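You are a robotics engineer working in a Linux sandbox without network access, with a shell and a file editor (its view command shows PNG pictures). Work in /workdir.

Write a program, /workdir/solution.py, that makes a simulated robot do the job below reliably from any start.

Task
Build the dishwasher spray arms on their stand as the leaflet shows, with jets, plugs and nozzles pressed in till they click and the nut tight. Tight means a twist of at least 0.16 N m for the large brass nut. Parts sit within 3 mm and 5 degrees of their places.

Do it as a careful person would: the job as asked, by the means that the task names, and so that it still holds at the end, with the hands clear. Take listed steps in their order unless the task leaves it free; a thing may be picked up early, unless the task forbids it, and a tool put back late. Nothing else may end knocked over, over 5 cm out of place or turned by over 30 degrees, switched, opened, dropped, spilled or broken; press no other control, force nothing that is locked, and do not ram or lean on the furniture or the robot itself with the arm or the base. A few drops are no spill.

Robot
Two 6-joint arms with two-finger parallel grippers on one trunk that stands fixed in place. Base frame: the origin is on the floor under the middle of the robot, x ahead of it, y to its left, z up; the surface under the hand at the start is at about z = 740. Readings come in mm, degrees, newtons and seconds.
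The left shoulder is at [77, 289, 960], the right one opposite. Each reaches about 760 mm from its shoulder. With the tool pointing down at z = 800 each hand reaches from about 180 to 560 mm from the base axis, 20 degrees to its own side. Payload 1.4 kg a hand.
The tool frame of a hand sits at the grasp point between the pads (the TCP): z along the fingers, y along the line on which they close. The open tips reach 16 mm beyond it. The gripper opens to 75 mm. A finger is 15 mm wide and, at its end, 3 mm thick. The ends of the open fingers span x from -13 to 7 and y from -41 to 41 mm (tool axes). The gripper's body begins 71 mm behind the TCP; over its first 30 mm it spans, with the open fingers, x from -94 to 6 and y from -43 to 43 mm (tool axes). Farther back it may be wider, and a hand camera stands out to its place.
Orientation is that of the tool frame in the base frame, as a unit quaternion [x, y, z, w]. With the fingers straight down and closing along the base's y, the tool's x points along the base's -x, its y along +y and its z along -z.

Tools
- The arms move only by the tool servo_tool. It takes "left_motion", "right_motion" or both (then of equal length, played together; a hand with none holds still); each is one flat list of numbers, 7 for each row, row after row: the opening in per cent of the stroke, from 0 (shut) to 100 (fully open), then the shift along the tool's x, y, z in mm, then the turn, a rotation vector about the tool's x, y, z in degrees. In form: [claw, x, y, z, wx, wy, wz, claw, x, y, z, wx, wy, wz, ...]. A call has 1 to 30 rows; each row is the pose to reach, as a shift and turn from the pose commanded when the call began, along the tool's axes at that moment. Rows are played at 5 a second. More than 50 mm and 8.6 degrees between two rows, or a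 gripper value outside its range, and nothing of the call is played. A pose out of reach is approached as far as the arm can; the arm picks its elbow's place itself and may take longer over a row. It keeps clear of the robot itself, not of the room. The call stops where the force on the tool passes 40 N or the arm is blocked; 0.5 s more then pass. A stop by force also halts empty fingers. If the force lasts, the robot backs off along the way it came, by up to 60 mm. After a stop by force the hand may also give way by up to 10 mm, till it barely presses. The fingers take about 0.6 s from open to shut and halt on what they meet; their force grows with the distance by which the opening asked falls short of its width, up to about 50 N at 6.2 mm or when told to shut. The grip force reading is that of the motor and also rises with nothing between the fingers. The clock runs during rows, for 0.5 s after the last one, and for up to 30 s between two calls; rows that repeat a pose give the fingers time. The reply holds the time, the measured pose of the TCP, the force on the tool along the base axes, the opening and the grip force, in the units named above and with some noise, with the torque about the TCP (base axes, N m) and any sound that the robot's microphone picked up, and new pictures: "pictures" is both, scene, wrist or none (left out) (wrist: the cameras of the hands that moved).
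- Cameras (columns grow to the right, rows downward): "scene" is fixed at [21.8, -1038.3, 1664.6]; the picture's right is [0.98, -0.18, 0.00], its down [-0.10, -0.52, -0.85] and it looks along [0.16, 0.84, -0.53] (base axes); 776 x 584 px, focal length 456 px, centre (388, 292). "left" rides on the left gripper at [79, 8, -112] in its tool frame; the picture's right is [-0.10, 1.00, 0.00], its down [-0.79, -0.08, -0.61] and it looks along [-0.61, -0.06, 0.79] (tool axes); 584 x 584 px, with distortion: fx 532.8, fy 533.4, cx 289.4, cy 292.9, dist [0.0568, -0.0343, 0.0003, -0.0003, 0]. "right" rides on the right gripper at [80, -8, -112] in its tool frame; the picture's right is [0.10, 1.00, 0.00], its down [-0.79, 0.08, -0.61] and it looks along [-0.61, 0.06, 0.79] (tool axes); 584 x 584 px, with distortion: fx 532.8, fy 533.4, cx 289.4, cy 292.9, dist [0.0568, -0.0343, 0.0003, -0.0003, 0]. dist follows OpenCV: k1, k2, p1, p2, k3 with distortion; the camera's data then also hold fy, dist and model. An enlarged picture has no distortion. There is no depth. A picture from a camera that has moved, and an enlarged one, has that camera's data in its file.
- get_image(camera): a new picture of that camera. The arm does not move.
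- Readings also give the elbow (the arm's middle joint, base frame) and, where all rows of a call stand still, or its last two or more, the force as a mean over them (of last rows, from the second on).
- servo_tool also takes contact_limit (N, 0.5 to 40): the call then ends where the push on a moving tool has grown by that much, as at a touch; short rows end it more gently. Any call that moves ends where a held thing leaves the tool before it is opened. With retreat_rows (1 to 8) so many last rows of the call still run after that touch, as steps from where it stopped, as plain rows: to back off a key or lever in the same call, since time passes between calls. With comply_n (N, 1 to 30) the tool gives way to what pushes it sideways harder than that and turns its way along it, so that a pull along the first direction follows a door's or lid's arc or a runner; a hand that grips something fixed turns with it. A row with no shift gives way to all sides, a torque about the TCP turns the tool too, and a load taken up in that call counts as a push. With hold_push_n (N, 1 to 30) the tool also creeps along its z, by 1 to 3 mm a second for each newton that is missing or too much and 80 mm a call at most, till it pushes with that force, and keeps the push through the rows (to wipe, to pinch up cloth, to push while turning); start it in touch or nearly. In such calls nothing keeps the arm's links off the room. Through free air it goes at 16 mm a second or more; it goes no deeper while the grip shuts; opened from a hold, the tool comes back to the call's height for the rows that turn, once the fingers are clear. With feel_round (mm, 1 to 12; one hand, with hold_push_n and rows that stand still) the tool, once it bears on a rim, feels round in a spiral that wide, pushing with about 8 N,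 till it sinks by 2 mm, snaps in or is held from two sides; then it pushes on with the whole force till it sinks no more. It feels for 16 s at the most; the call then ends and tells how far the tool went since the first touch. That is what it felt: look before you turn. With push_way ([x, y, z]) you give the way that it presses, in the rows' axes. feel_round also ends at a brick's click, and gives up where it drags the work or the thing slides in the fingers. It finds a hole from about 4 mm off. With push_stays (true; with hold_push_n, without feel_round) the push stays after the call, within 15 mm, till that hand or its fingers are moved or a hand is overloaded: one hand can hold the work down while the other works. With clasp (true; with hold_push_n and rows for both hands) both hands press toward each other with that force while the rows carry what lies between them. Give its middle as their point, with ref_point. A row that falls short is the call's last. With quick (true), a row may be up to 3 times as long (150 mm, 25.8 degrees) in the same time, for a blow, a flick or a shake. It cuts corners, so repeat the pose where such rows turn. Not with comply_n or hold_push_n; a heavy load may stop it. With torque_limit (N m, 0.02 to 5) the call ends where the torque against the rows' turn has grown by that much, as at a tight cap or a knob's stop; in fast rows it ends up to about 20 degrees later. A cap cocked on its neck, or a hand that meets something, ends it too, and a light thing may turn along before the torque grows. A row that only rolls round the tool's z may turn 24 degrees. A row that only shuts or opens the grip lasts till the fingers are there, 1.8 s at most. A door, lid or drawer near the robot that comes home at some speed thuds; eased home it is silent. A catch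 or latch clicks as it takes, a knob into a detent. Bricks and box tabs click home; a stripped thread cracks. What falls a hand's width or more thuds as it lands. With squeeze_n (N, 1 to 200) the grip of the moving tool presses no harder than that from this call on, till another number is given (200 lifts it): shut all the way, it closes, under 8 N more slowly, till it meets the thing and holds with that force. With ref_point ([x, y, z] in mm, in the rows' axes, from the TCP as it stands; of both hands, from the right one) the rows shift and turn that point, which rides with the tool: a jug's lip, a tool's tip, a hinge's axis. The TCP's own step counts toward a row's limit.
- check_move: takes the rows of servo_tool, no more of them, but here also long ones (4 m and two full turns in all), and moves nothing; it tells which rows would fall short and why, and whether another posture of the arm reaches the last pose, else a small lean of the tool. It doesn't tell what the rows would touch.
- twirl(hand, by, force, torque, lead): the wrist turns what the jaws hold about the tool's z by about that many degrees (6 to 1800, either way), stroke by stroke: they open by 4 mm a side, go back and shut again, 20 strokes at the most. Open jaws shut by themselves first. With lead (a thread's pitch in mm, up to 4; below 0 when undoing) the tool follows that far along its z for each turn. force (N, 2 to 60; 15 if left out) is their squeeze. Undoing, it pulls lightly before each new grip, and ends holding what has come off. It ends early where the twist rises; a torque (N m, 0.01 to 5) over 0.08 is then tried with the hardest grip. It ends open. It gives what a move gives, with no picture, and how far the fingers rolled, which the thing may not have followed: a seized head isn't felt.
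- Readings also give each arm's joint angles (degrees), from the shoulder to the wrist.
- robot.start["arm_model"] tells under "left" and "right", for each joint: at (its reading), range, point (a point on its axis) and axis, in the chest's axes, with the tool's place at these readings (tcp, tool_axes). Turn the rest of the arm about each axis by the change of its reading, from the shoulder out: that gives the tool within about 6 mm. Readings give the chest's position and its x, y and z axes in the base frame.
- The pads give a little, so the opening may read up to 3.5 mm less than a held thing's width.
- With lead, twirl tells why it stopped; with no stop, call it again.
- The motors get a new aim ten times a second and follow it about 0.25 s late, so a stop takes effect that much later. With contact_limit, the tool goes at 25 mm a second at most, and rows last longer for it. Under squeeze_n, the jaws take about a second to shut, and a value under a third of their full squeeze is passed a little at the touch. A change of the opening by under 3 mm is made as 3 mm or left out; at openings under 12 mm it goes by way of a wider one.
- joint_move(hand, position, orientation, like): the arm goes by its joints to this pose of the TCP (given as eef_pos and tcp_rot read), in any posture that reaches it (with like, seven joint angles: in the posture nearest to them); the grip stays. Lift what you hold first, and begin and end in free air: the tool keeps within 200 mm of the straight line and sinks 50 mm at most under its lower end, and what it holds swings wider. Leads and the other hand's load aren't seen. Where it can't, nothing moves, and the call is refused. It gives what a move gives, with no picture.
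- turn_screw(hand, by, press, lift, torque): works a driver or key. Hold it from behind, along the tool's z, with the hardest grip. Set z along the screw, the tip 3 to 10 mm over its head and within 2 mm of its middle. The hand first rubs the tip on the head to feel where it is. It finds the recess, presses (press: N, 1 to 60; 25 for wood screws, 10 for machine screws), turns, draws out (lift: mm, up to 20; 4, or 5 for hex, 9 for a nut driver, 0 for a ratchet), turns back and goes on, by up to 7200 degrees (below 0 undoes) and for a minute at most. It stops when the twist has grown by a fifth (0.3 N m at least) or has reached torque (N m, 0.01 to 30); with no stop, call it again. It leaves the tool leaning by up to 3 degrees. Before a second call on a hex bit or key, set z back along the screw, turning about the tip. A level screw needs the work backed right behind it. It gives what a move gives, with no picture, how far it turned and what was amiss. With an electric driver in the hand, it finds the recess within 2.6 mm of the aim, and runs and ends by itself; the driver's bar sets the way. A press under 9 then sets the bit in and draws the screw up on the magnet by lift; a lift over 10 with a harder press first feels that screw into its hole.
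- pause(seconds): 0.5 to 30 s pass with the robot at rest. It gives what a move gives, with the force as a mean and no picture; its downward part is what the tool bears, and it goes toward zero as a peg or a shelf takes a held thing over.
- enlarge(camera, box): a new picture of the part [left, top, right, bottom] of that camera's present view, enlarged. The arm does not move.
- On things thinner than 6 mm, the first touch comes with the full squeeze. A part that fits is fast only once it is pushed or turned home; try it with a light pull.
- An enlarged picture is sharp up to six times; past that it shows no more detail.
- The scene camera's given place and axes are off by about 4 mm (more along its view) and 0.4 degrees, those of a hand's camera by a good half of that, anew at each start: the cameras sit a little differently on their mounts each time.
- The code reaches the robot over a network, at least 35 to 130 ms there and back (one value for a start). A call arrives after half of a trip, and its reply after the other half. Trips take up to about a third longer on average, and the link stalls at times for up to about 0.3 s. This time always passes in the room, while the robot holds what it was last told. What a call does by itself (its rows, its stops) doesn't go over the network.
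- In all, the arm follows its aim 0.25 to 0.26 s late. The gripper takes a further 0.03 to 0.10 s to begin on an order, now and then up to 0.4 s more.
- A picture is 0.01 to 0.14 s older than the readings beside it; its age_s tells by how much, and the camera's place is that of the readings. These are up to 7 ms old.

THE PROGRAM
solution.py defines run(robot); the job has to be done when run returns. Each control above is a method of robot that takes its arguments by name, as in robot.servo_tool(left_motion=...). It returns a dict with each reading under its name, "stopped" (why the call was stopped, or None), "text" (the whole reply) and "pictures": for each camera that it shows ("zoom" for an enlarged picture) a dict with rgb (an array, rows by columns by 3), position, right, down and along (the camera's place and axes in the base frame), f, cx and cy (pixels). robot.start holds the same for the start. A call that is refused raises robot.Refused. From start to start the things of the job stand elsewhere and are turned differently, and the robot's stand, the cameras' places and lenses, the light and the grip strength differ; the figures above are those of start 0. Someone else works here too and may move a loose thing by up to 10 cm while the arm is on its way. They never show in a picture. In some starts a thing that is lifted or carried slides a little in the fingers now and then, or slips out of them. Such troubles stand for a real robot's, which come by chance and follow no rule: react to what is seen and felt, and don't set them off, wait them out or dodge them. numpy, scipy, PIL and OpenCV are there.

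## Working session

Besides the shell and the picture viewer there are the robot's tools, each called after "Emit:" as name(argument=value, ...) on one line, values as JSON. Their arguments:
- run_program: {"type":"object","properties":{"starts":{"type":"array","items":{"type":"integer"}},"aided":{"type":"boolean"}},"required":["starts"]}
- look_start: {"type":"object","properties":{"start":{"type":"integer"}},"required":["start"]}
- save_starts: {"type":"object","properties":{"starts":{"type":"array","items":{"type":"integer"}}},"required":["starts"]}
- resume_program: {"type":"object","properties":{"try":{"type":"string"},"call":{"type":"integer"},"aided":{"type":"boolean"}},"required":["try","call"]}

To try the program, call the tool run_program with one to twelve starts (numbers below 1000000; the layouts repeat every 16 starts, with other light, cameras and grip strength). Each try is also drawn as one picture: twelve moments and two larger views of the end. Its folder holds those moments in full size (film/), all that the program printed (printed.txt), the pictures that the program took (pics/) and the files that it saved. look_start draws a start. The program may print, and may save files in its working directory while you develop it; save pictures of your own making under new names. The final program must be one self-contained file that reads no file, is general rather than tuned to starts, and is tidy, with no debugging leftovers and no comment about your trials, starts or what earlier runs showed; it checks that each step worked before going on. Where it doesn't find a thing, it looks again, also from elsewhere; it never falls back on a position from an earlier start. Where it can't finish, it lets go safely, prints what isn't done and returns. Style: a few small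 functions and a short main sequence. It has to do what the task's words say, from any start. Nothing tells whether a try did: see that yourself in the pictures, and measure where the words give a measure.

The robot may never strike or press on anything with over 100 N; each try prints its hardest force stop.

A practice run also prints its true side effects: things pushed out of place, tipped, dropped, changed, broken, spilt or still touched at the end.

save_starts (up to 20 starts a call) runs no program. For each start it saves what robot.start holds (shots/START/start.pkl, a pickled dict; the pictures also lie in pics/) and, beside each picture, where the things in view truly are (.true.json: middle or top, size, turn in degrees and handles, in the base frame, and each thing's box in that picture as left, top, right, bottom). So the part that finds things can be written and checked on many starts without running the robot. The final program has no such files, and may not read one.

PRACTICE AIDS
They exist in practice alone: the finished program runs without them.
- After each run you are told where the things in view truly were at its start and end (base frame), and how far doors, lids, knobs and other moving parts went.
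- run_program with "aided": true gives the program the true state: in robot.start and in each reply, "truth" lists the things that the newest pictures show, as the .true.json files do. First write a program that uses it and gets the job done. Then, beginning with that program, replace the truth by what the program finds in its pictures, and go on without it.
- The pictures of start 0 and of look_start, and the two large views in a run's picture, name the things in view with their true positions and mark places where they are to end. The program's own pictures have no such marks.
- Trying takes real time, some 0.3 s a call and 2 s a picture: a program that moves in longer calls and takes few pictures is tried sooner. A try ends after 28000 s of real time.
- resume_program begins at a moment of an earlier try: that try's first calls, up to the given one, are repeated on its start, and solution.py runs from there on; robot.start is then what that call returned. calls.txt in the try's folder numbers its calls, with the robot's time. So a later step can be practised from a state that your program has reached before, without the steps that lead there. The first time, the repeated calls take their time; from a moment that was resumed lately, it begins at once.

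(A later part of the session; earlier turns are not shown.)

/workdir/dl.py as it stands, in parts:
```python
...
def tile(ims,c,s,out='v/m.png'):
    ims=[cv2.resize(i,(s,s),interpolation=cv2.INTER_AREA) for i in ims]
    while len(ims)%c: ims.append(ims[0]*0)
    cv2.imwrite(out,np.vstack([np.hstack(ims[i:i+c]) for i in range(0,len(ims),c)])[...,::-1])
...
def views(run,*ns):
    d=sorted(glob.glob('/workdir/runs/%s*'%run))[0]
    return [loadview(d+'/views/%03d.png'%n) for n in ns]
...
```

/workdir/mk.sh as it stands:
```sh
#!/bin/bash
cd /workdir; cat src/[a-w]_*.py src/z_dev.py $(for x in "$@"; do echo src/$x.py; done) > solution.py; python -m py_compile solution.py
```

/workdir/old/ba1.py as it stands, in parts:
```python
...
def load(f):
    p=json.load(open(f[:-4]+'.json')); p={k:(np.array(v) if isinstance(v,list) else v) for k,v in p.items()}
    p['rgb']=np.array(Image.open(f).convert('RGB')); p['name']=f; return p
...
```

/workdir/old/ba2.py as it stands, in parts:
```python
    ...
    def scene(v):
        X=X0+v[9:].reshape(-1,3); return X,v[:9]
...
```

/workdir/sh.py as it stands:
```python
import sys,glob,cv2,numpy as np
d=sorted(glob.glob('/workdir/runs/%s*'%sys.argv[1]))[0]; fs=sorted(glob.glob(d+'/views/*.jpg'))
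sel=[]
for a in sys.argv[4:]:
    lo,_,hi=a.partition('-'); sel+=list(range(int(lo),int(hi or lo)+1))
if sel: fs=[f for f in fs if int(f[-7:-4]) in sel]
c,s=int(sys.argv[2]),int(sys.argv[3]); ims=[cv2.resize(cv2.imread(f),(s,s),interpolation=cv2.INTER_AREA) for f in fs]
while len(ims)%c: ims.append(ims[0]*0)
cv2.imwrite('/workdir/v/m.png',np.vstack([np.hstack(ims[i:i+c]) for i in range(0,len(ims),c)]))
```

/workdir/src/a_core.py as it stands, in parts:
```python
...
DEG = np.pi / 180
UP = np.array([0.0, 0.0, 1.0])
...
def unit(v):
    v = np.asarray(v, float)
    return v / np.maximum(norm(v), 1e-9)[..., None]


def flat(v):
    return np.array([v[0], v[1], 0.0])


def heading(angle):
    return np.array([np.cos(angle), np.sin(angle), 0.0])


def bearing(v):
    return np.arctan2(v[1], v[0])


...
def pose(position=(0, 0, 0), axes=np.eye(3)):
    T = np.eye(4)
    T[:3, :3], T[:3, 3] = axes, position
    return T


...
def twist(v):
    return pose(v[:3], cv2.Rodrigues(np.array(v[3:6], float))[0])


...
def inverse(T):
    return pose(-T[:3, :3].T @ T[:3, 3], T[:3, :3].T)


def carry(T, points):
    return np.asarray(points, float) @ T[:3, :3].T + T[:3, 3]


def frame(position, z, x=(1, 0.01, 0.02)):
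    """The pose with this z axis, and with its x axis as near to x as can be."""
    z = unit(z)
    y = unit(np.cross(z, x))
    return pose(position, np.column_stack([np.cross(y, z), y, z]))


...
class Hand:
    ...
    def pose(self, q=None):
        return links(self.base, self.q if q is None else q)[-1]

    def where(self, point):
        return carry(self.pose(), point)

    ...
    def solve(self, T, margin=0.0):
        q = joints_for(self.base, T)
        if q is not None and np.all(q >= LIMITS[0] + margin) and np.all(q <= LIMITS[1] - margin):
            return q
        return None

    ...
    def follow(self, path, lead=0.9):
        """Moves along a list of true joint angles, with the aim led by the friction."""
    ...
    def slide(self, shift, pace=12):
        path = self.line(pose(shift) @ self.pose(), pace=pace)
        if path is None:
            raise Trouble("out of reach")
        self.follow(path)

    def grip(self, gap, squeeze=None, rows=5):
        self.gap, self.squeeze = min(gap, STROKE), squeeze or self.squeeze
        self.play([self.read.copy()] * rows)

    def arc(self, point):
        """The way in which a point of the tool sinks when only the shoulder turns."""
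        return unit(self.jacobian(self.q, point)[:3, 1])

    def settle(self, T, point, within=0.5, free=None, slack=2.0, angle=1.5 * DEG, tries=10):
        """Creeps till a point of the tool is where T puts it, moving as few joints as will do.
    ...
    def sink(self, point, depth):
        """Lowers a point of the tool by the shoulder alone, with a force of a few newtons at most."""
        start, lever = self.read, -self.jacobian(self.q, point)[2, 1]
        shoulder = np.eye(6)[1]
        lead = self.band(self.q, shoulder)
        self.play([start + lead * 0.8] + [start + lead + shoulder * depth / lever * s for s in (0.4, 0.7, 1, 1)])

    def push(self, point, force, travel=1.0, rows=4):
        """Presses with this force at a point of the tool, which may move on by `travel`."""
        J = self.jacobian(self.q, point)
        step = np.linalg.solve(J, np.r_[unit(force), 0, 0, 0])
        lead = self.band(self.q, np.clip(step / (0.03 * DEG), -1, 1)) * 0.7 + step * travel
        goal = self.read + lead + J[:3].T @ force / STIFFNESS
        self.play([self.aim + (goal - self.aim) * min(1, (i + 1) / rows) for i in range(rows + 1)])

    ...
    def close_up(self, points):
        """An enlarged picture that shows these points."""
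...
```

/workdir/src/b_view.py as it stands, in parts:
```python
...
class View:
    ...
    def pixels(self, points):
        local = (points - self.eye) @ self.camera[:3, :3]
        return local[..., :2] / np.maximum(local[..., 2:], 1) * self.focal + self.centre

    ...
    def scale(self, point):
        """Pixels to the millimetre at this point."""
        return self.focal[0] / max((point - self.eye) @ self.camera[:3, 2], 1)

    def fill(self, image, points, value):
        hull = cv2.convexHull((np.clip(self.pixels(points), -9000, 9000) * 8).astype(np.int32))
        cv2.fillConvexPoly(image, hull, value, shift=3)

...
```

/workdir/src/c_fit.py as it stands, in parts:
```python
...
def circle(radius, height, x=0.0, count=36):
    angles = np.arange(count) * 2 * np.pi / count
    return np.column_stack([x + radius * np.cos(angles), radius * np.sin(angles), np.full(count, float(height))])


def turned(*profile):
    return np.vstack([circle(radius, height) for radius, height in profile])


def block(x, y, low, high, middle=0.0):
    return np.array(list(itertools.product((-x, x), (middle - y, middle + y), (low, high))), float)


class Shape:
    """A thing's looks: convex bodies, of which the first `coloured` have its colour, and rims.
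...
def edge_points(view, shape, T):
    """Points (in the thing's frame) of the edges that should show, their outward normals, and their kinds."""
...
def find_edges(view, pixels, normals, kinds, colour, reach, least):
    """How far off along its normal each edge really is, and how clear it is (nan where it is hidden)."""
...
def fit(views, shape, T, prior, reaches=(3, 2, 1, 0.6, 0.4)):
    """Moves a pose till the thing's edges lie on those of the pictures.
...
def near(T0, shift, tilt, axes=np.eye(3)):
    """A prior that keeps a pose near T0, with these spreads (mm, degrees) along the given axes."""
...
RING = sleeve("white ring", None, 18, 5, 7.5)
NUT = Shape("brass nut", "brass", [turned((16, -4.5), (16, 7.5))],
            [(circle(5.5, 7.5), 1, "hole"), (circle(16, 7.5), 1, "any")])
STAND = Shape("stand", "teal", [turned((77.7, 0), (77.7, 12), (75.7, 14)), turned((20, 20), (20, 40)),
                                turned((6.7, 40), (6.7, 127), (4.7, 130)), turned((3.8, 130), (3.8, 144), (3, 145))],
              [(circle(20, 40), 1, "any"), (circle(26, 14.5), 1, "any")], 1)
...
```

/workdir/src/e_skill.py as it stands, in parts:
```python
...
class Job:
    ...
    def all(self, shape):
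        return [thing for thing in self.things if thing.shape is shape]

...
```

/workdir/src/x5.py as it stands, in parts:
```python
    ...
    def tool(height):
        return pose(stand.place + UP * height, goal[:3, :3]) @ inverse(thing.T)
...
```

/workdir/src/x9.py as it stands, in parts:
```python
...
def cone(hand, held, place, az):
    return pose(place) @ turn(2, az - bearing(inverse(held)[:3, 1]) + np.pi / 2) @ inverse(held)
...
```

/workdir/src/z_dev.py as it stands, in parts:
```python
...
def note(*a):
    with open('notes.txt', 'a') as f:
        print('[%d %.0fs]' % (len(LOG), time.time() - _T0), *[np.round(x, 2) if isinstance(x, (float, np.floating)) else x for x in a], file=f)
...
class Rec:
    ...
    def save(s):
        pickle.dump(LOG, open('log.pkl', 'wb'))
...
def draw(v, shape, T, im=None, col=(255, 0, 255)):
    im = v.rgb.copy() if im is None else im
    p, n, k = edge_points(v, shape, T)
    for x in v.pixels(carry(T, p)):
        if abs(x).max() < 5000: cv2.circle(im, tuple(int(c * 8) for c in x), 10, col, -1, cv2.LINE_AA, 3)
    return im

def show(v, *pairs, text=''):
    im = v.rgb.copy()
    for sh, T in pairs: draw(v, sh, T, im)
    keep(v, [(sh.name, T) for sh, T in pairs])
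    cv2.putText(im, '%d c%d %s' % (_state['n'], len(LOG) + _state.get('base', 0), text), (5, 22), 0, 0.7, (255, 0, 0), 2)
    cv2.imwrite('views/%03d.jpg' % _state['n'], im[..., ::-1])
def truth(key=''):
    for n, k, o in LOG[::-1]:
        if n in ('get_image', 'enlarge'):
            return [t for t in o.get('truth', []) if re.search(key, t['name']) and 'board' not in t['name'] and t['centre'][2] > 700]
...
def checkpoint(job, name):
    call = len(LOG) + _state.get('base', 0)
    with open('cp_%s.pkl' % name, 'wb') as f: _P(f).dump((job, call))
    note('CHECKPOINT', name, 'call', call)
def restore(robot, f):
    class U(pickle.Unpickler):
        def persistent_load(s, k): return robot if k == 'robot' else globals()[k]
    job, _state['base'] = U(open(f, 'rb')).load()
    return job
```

View /workdir/v/m.png

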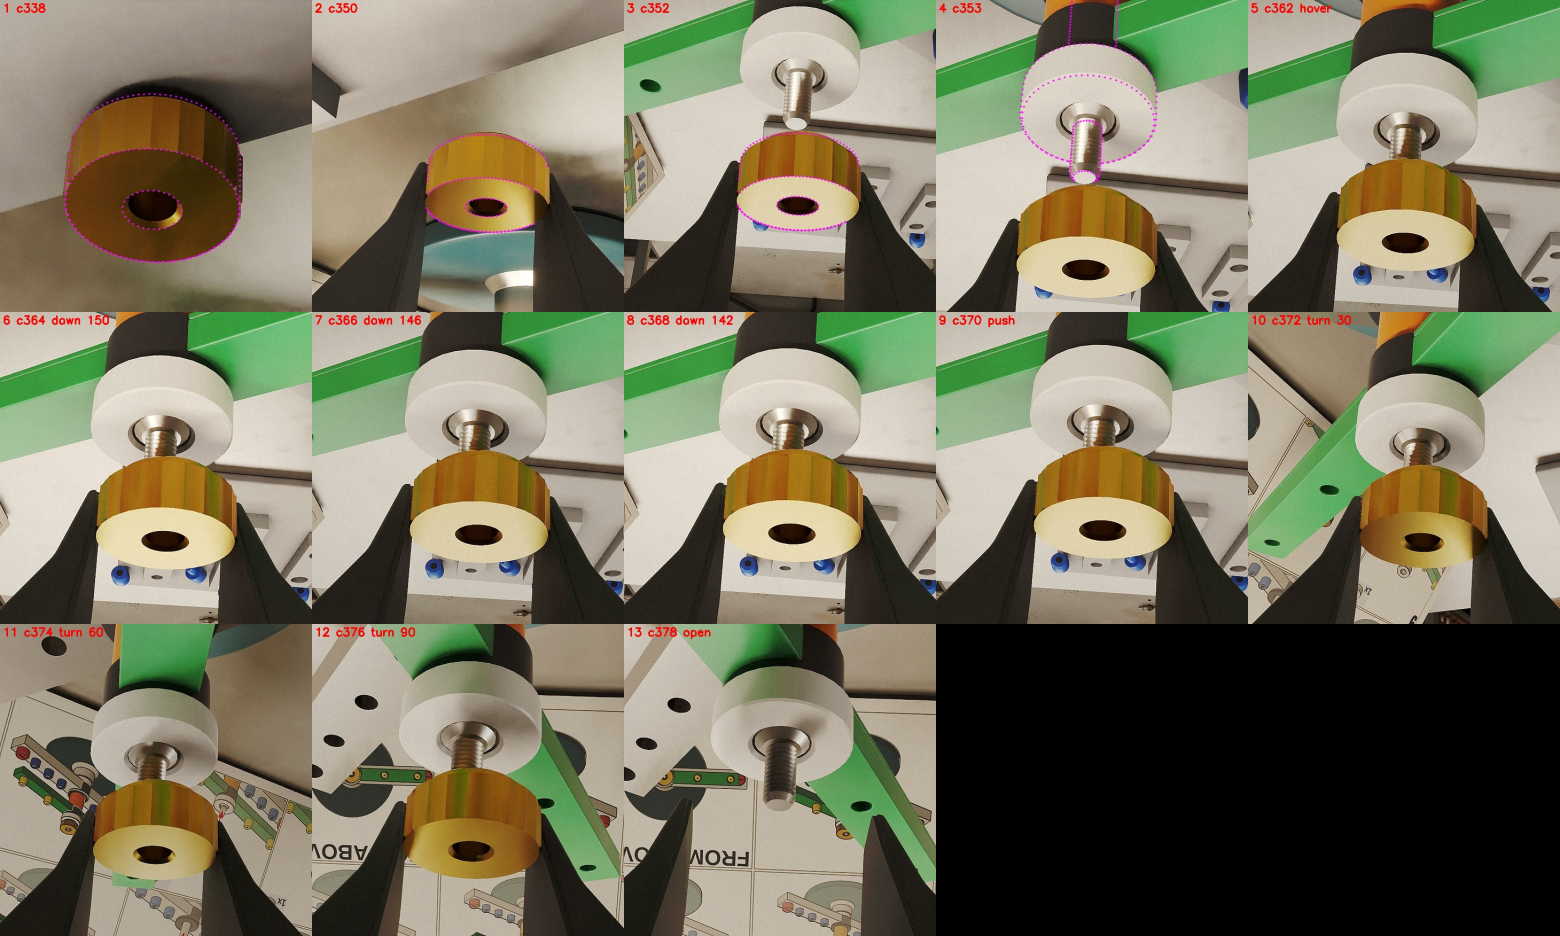

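```bash
cd /workdir; cat > t.py <<'EOF'
from dl import *
V=views('026',*range(1,14)); ims=[]
held=inverse(V[2].tool)@V[2].tag[0][1]; S=V[3].tag[0][1]
STACK = Shape('stack', None, [turned((3.9,130),(3.9,144),(3,145))] + [RING.bodies[0] + UP * 123], [(circle(17.5, 128), 1, 'any'), (circle(3, 145), 1, 'any'),(circle(6.7,128),1,'any')])
for k in (3,4,5,6,8,9,10,11,12):
    v=V[k]; T0=v.tool@held
    T,s=fit([v],NUT,T0,near(T0,(3,1,3),(2,5,2),v.tool[:3,:3]),(2,1,0.6,0.4,0.3))
    im=draw(v,NUT,T)
    if k<12:
        for b in NUT.bodies: v.fill(v.free,carry(T,b*1.05),0)
    S1,s2=fit([v],STACK,S,near(S,(3,3,3),(.1,.1,.1)),(4,2,1,.6,.4)); draw(v,STACK,S1,im,(255,0,0))
    R=frame((0,0,0),UP,flat(v.tool[:3,2]))[:3,:3]
    print(k+1,(T[:3,3]-S1[:3,3])@R,T[:3,2]@R/DEG,S1[:3,3],round(s,2),round(s2,2)); ims.append(im)
tile([ims[i] for i in (0,4,8)],3,584)
EOF
python t.py
```

```text
4 [ -3.13  -0.02 165.08] [-0.12  0.07 57.3 ] [533.92 -76.54 738.12] 0.74 0.58
5 [ -0.38   0.06 151.93] [-0.19 -0.13 57.3 ] [535.07 -77.17 740.98] 0.75 0.65
6 [ -0.91   1.06 150.61] [-0.05 -0.24 57.3 ] [534.85 -77.22 739.26] 0.76 0.63
7 [ -0.68   0.94 150.5 ] [-0.11 -0.21 57.3 ] [534.77 -77.21 737.75] 0.75 0.62
9 [ -0.5    0.84 150.46] [-0.24  0.14 57.3 ] [534.62 -78.14 736.62] 0.76 0.6
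10 [  0.15   1.09 150.22] [-0.52 -0.39 57.29] [534.33 -77.3  738.68] 0.71 0.65
11 [  1.04   0.75 150.16] [-0.76 -0.14 57.29] [533.86 -77.01 738.51] 0.75 0.63
12 [  2.55   1.4  150.28] [-0.96 -0.3  57.29] [533.37 -77.26 737.58] 0.75 0.61
13 [  3.01   0.9  146.69] [-1.07 -1.38 57.27] [531.8  -77.39 740.54] 0.18 0.65
```

View /workdir/v/m.png

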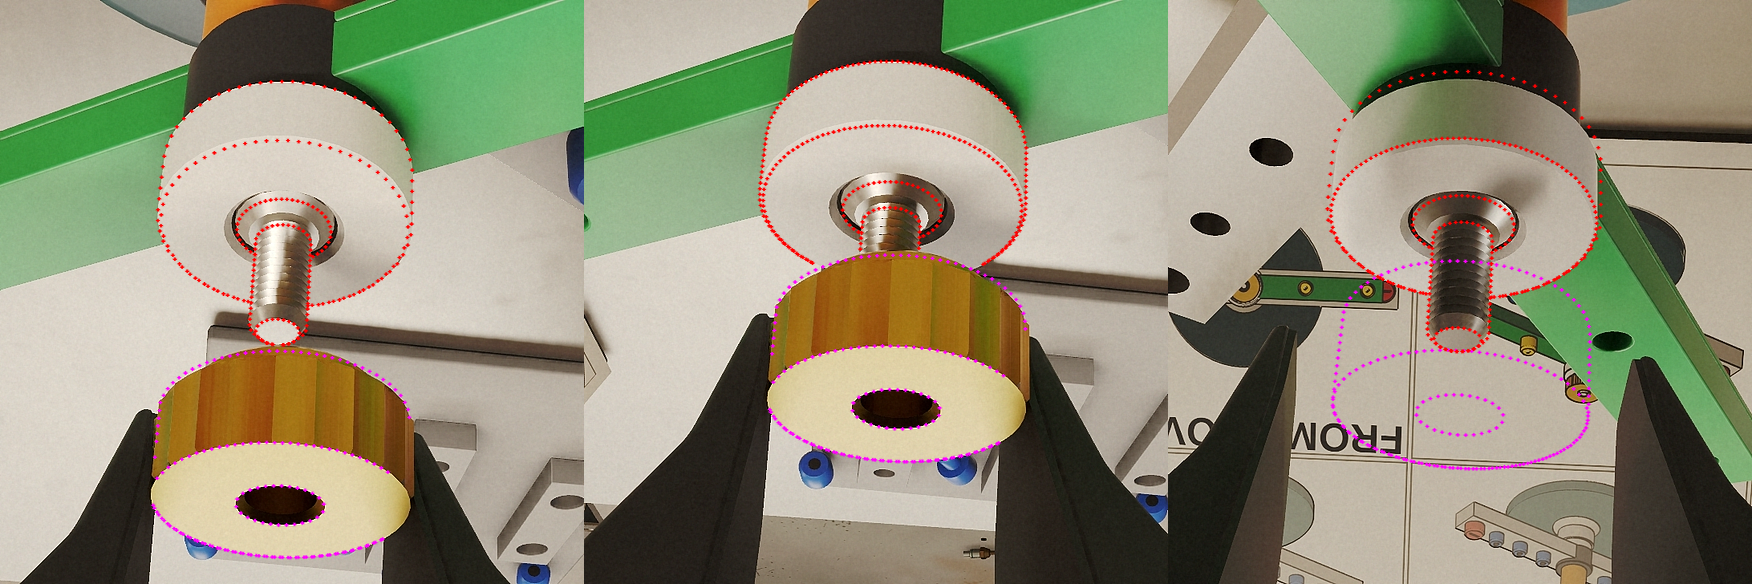

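```bash
cd /workdir; python - <<'EOF'
s=open('src/x9.py').read()
s=s[:s.index('def run')]
s+='''STACK = Shape('stack', None, [turned((3.9,130),(3.9,144),(3,145))] + [RING.bodies[0] + UP * 123], [(circle(17.5, 128), 1, 'any'), (circle(3, 145), 1, 'any'),(circle(6.7,128),1,'any')])
PIN = Shape('pin', None, [turned((3.9,130),(3.9,144),(3,145))], [(circle(3, 145), 1, 'any'),(circle(6.7,128),1,'any'),(circle(4.7,130),1,'any')])
def run(robot):
    rb = Rec(robot, 1800)
    try:
        job = restore(rb, '/workdir/runs/026_start0/cp_nuthover.pkl'); L, R = job.hands; hand = R
        stand = job.all(STAND)[0]; nut = R.load
        az = bearing(R.pose()[:3, 1]) - np.pi / 2
        def st(t, held=True):
            v = R.close_up(carry(stand.T, block(22, 22, 115, 165))); T0 = v.tool @ nut.T
            T, s = fit([v], NUT, T0, near(T0, (3, 1, 3), (2, 5, 2), v.tool[:3, :3]), (3, 2, 1, 0.6, 0.4, 0.3)); im = T
            if held: nut.T = inverse(v.tool) @ T
            for b in NUT.bodies: v.fill(v.free, carry(T, b * 1.05), 0)
            S, s2 = fit([v], STACK, stand.T, near(stand.T, (3, 3, 3), (.1, .1, .1)), (4, 2, 1, .6, .4))
            A = frame((0, 0, 0), UP, flat(v.tool[:3, 2]))[:3, :3]
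            S, s3 = fit([v], PIN, S, near(S, (0.03, 1, 0.3), (.01, .01, .01), A), (1, .6, .4))
            stand.T = S; show(v, (NUT, T), (STACK, S), text=t)
            note(t, (T[:3, 3] - S[:3, 3]) @ A, T[:3, 2] @ A / DEG, s, s2, s3, R.reply['right_wrist_force'], R.reply['right_moment'], R.opening, R.sounds, [(x['centre'], x['yaw'], x['tilt']) for x in truth('nut')])
        R.slide(UP * 4)
        for k in range(3):
            st('hover'); arc = R.arc(nut.place); arc /= arc[2]
            R.settle(cone(R, nut.T, stand.place + UP * 150.5 + arc * 4, az), nut.place, 0.3, unit(arc), 1.0, tries=4)
        st('hover'); checkpoint(job, 'nuthover')
        R.sink(nut.place, 9); st('sink')
        R.push(nut.place, -UP * 5); st('push')
        for a in range(6):
            R.push(nut.place, -UP * 4 + heading(a * 2.1) * 3); 
            if a % 3 == 2: st('rock')
        R.push(nut.place, -UP * 10); st('push 10'); R.push(nut.place, -UP * 3)
        checkpoint(job, 'nutdown')
        place = R.where(nut.place) - UP * 2.5
        for a in (40, 80, 120):
            R.follow([R.solve(cone(R, nut.T, place, az - b * DEG), -3 * DEG) for b in np.arange(a - 35, a + 1, 5)]); st('turn %d' % a)
        checkpoint(job, 'turned')
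        R.grip(36); st('open', False)
    except Exception as e:
        import traceback; note(traceback.format_exc()[-400:])
    finally:
        rb.save()
'''
open('src/x9.py','w').write(s)
EOF
./mk.sh x4 x5 x6 x7 x8 x9
```

```text
(no output)
```

Emit:
resume_program(try="026_start0", call=362, aided=true)

```text
start 0: the program ran to its end; ended at 548 s after 38 calls; force stops 0; side effects: none; picture: runs/027_start0/film.png
truly, at the start (base frame, mm): spray arm stand middle [532.0, -80.0, 812.0], turned 69.0 degrees; white bearing ring middle [462.0, -483.0, 745.0], turned -6.0 degrees; steel wash arm middle [388.0, -60.0, 765.0], turned -90.0 degrees; orange spacer middle [407.0, -417.0, 763.0], turned 139.0 degrees; green rinse arm middle [325.0, -60.0, 762.0], turned -90.0 degrees; white bearing ring middle [596.0, -492.0, 745.0], turned -46.0 degrees; blue wash jet middle [502.0, 267.0, 756.0], turned -151.0 degrees; red end plug middle [433.0, 153.0, 758.0], turned -26.0 degrees; red end plug middle [332.0, 195.0, 750.0], turned 69.0 degrees; yellow rinse nozzle middle [335.0, -339.0, 747.0], turned 101.0 degrees; yellow rinse nozzle middle [359.0, -438.0, 747.0], turned 58.0 degrees; yellow rinse nozzle middle [562.0, -270.0, 755.0], turned -163.0 degrees; yellow rinse nozzle middle [463.0, -312.0, 755.0], turned 164.0 degrees; large brass nut middle [471.0, -257.0, 755.0], turned 147.0 degrees; arm rest board middle [358.0, -60.0, 747.0], turned -90.0 degrees; wash jet board middle [471.0, 233.0, 750.0], turned -93.0 degrees
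truly, at the end (base frame, mm): spray arm stand middle [532.0, -80.0, 812.0], turned 69.0 degrees; steel wash arm middle [533.0, -80.0, 801.0], turned 146.0 degrees; orange spacer middle [533.0, -79.0, 827.0], turned 141.0 degrees; green rinse arm middle [533.0, -79.0, 850.0], turned -152.0 degrees; white bearing ring middle [533.0, -80.0, 863.0], turned 20.0 degrees; blue wash jet middle [472.0, -38.0, 809.0], turned -123.0 degrees; blue wash jet middle [468.0, 311.0, 756.0], turned -156.0 degrees; blue wash jet middle [401.0, 307.0, 756.0], turned -170.0 degrees; blue wash jet middle [368.0, 296.0, 748.0], turned -42.0 degrees; blue wash jet middle [566.0, 290.0, 756.0], turned -176.0 degrees; red end plug middle [421.0, -3.0, 809.0], turned 152.0 degrees; yellow rinse nozzle middle [335.0, -339.0, 747.0], turned 101.0 degrees; yellow rinse nozzle middle [562.0, -269.0, 755.0], turned -163.0 degrees; yellow rinse nozzle middle [463.0, -312.0, 755.0], turned 164.0 degrees; large brass nut middle [642.0, -102.0, 747.0], turned 179.0 degrees; spray arm leaflet middle [756.0, 11.0, 873.0], turned -88.0 degrees
```

```bash
cd /workdir; cut -c1-200 runs/027_start0/notes.txt | grep -v '     stand'; python sh.py 027 5 312 4-13
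```

```text
[2 23s] hover [  0.01   0.24 158.14] [-0.21 -0.4  57.29] 0.75 0.61 0.44 [-7.2, -3.0, -3.4] [0.06, -0.05, 0.03] 31.1 thud []
[5 26s] hover [ -0.67  -0.78 152.  ] [ 0.21 -0.06 57.3 ] 0.77 0.66 0.42 [-4.5, -1.4, 0.9] [0.0, -0.02, -0.05] 31.1 thud []
[10 31s] hover [  3.55  -0.33 152.61] [-0.03 -0.74 57.29] 0.76 0.6 0.62 [-8.4, -2.0, -2.7] [-0.01, -0.07, -0.01] 31.1 thud []
[15 35s] hover [ -1.81  -0.79 153.17] [ 1.1  -1.07 57.28] 0.74 0.39 0.59 [4.5, 1.6, -1.7] [-0.07, -0.03, -0.07] 31.1 thud []
[15 35s] CHECKPOINT nuthover call 377
[17 39s] sink [ -3.71  -0.63 150.88] [ 1.34 -1.39 57.26] 0.75 0.66 0.37 [-4.6, -1.0, 2.6] [-0.07, 0.02, -0.04] 31.1 thud []
[19 43s] push [ -3.28  -0.82 150.78] [ 1.4  -1.5  57.26] 0.75 0.64 0.35 [4.9, 2.7, 7.6] [-0.05, 0.14, -0.04] 31.1 thud []
[23 52s] rock [  0.5   -8.85 150.55] [ 0.58  0.11 57.29] 0.72 0.65 0.42 [7.4, 3.4, 5.8] [0.02, 0.03, -0.09] 31.1 thud []
[27 61s] rock [  4.35 -13.23 149.84] [ 0.32  1.13 57.28] 0.72 0.59 0.64 [9.2, 2.9, 6.2] [0.03, 0.12, -0.01] 31.1 thud []
[29 65s] push 10 [  1.51 -13.75 150.93] [ 0.39  1.02 57.29] 0.73 0.67 0.44 [4.4, 1.8, 11.7] [-0.02, 0.29, 0.03] 31.1 thud []
[30 67s] CHECKPOINT nutdown call 392
[32 73s] turn 40 [  7.61 -11.21 152.75] [ 0.18  0.15 57.3 ] 0.73 0.32 0.52 [7.3, 1.7, 3.3] [0.01, 0.19, 0.06] 31.1 thud []
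[34 79s] turn 80 [ 16.08  -3.14 150.69] [-0.41 -0.2  57.29] 0.71 0.44 0.47 [-8.1, -5.3, -0.6] [0.03, -0.04, 0.1] 31.1 thud []
[36 84s] turn 120 [ 14.05   9.26 151.27] [-0.73 -0.76 57.29] 0.77 0.43 0.64 [-4.1, -3.6, 0.1] [0.06, -0.01, 0.1] 31.1 thud []
[36 84s] CHECKPOINT turned call 398
[38 87s] open [ 14.19   8.39 150.9 ] [ 1.66  4.57 57.09] 0.27 0.47 0.6 [-0.7, -1.3, -0.2] [0.03, 0.0, 0.0] 36.1 thud []
```

View /workdir/v/m.png

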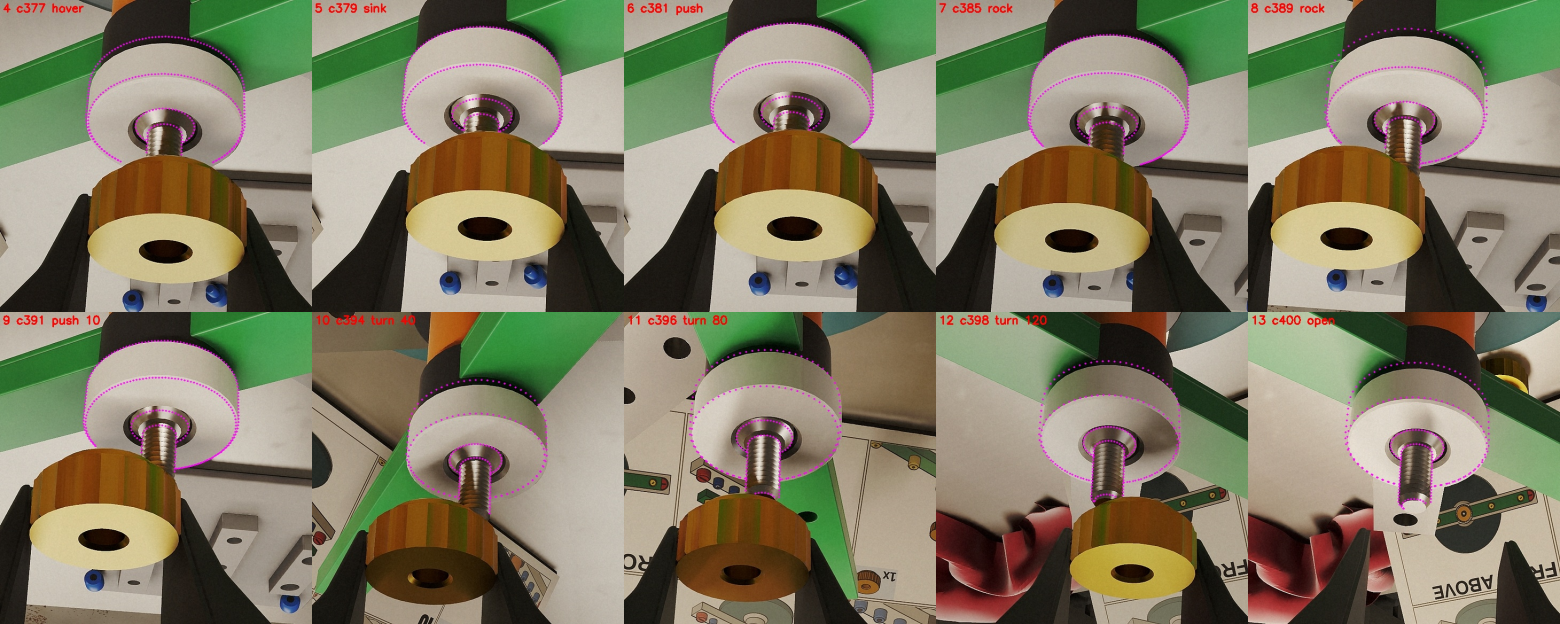

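```bash
cd /workdir; ls runs/027_start0/film runs/027_start0/pics | head -40; cat > t.py <<'EOF'
from dl import *
import json
for n in range(16):
    for t in json.load(open(glob.glob('shots/%d/pics/*scene.true.json'%n)[0]))['things']:
        if 'nut' in t['name']: print(n,t['centre'],t['tilt'],t['foot_top_z'],end='; ')
a=views('027',13)[0].rgb[20:200,404:584]; b=views('026',1)[0].rgb; c=views('026',2)[0].rgb[170:470,140:500]
tile([np.uint8(255*(x/255.)**0.6) for x in (a,b,c)],3,560)
EOF
python t.py
```

```text
runs/027_start0/film:
00_479s.png
01_479s.png
02_505s.png
03_505s.png
04_505s.png
05_505s.png
06_533s.png
07_533s.png
08_533s.png
09_533s.png
10_548s.png
11_548s.png

runs/027_start0/pics:
415_zoom.json
415_zoom.png
417_zoom.json
417_zoom.png
420_zoom.json
420_zoom.png
425_zoom.json
425_zoom.png
430_zoom.json
430_zoom.png
432_zoom.json
432_zoom.png
434_zoom.json
434_zoom.png
438_zoom.json
438_zoom.png
443_zoom.json
443_zoom.png
445_zoom.json
445_zoom.png
448_zoom.json
448_zoom.png
450_zoom.json
450_zoom.png
452_zoom.json
0 [471.0, -257.0, 755.0] 0 [748.0, 763.0]; 2 [371.0, -269.0, 747.0] 0 [740.0, 755.0]; 6 [421.0, -68.0, 755.0] 0 [748.0, 763.0]; 
```

View /workdir/v/m.png

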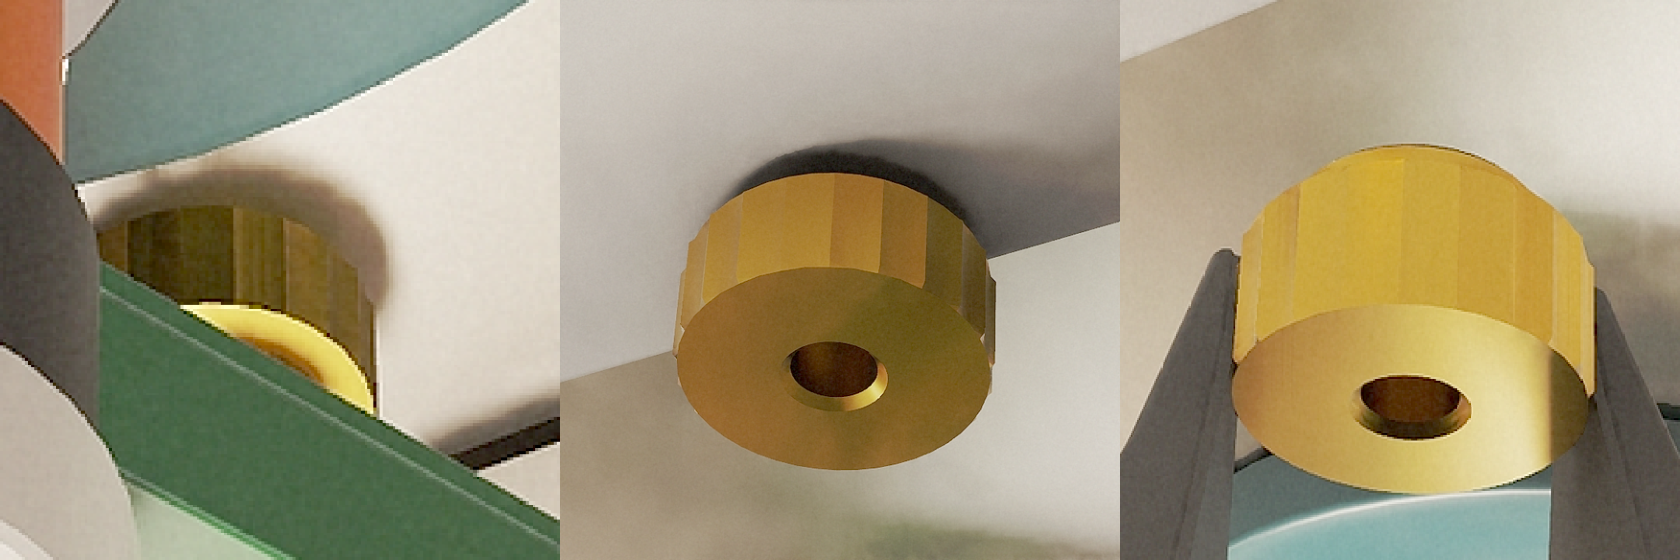

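```bash
cd /workdir; cat >> dl.py <<'EOF'
def calib(data, make, p0, rounds=4, tilt=3):
    "joint fit of shape parameters and poses; data = [(view, T)]"
    p=np.array(p0,float); Ts=[T for v,T in data]
    for r in range(rounds):
        sh=make(p); H=np.eye(len(p))*2.0; g=np.zeros(len(p)); sc=[]
        for i,(v,_) in enumerate(data):
            T,s=fit([v],sh,Ts[i],near(Ts[i],(3,3,3),(tilt,)*3),(2,1,.6,.4,.3) if r==0 else (.5,.3)); Ts[i]=T; sc.append(s)
            P,N,K=edge_points(v,sh,T); px=v.pixels(carry(T,P)); scale=v.scale(T[:3,3])
            shift,clear=find_edges(v,px,N,K,sh.colour,max(.3*scale,2),1); use=clear>.15
            P,N,px,shift,w=P[use],N[use],px[use],shift[use],np.sqrt(clear[use]/(1+(shift[use]/.8)**2))
            def allp(s): return np.vstack(s.bodies+[x[0] for x in s.rims])
            A=allp(sh); idx=np.argmin(((P[:,None]-A[None])**2).sum(2),1)
            Jp=np.array([np.sum((v.pixels(carry(T,P+(allp(make(p+e*1e-2))-A)[idx]))-px)*N,1)/1e-2 for e in np.eye(len(p))]).T*w[:,None]
            Jt=np.array([np.sum((v.pixels(carry(T@twist(e*1e-4),P))-px)*N,1)/1e-4 for e in np.eye(6)]).T*w[:,None]
            Q=np.linalg.inv(Jt.T@Jt+np.diag([1e-4]*3+[(1/(tilt*DEG))**2]*3)); B=Jp.T@Jt
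            H+=Jp.T@Jp-B@Q@B.T; g+=Jp.T@(shift*w)-B@Q@Jt.T@(shift*w)
        p=p+np.linalg.solve(H,g)
    print(p.round(3),'+-',np.sqrt(np.diag(np.linalg.inv(H))).round(3),np.round(sc,2)); return p,Ts
EOF
cat > t.py <<'EOF'
from dl import *
def mk(p):
    r,c,b=p
    return Shape('r',None,[turned((r-c,-5),(r,c-5),(r,5-c),(r-c,5))],[(circle(r-c,5),1,'any'),(circle(b,5),1,'any')])
V=views('025',23,24,25,27); data=[(v,[T for n,T in v.tag if 'ring' in n][0]) for v in V]
W=views('026',3,4,13); S=W[1].tag[0][1]@pose((0,0,123)); data+=[(v,S) for v in W]
p,Ts=calib(data,mk,(18,.5,8.5),6,0.5)
ims=[draw(v,mk(p),T) for (v,_),T in zip(data,Ts)][::3]
def mn(p):
    r,h,b,c,r2=p
    return Shape('n',None,[turned((r2,7.5-h),(r2,7.5)),turned((c,-7.5),(c,7.5-h))],[(circle(r,7.5),1,'any'),(circle(b,7.5),1,'any')])
V=views('026',1,2,3); data=[(v,v.tag[0][1]) for v in V]+[(v,v.tag[0][1]) for v in views('027',1,5,9,10,12)]+[(v,v.tag[0][1]) for v in views('025',5)]
p,Ts=calib(data,lambda p:mn((p[0],12,p[1],p[2],p[3])),(15.7,5.4,12.5,15.8),6,0.5)
ims+=[draw(v,mn((p[0],12,*p[1:])),T) for (v,_),T in zip(data,Ts)][1:6:2]
tile(ims,3,520)
EOF
python t.py
```

```text
[17.95  0.42  8.56] +- [0.05 0.03 0.03] [0.45 0.88 0.86 0.88 0.7  0.7  0.79]
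[16.61  5.73 13.59 16.59] +- [0.05 0.02 0.08 0.06] [0.8  0.87 0.89 0.86 0.88 0.86 0.88 0.85 0.9 ]
```

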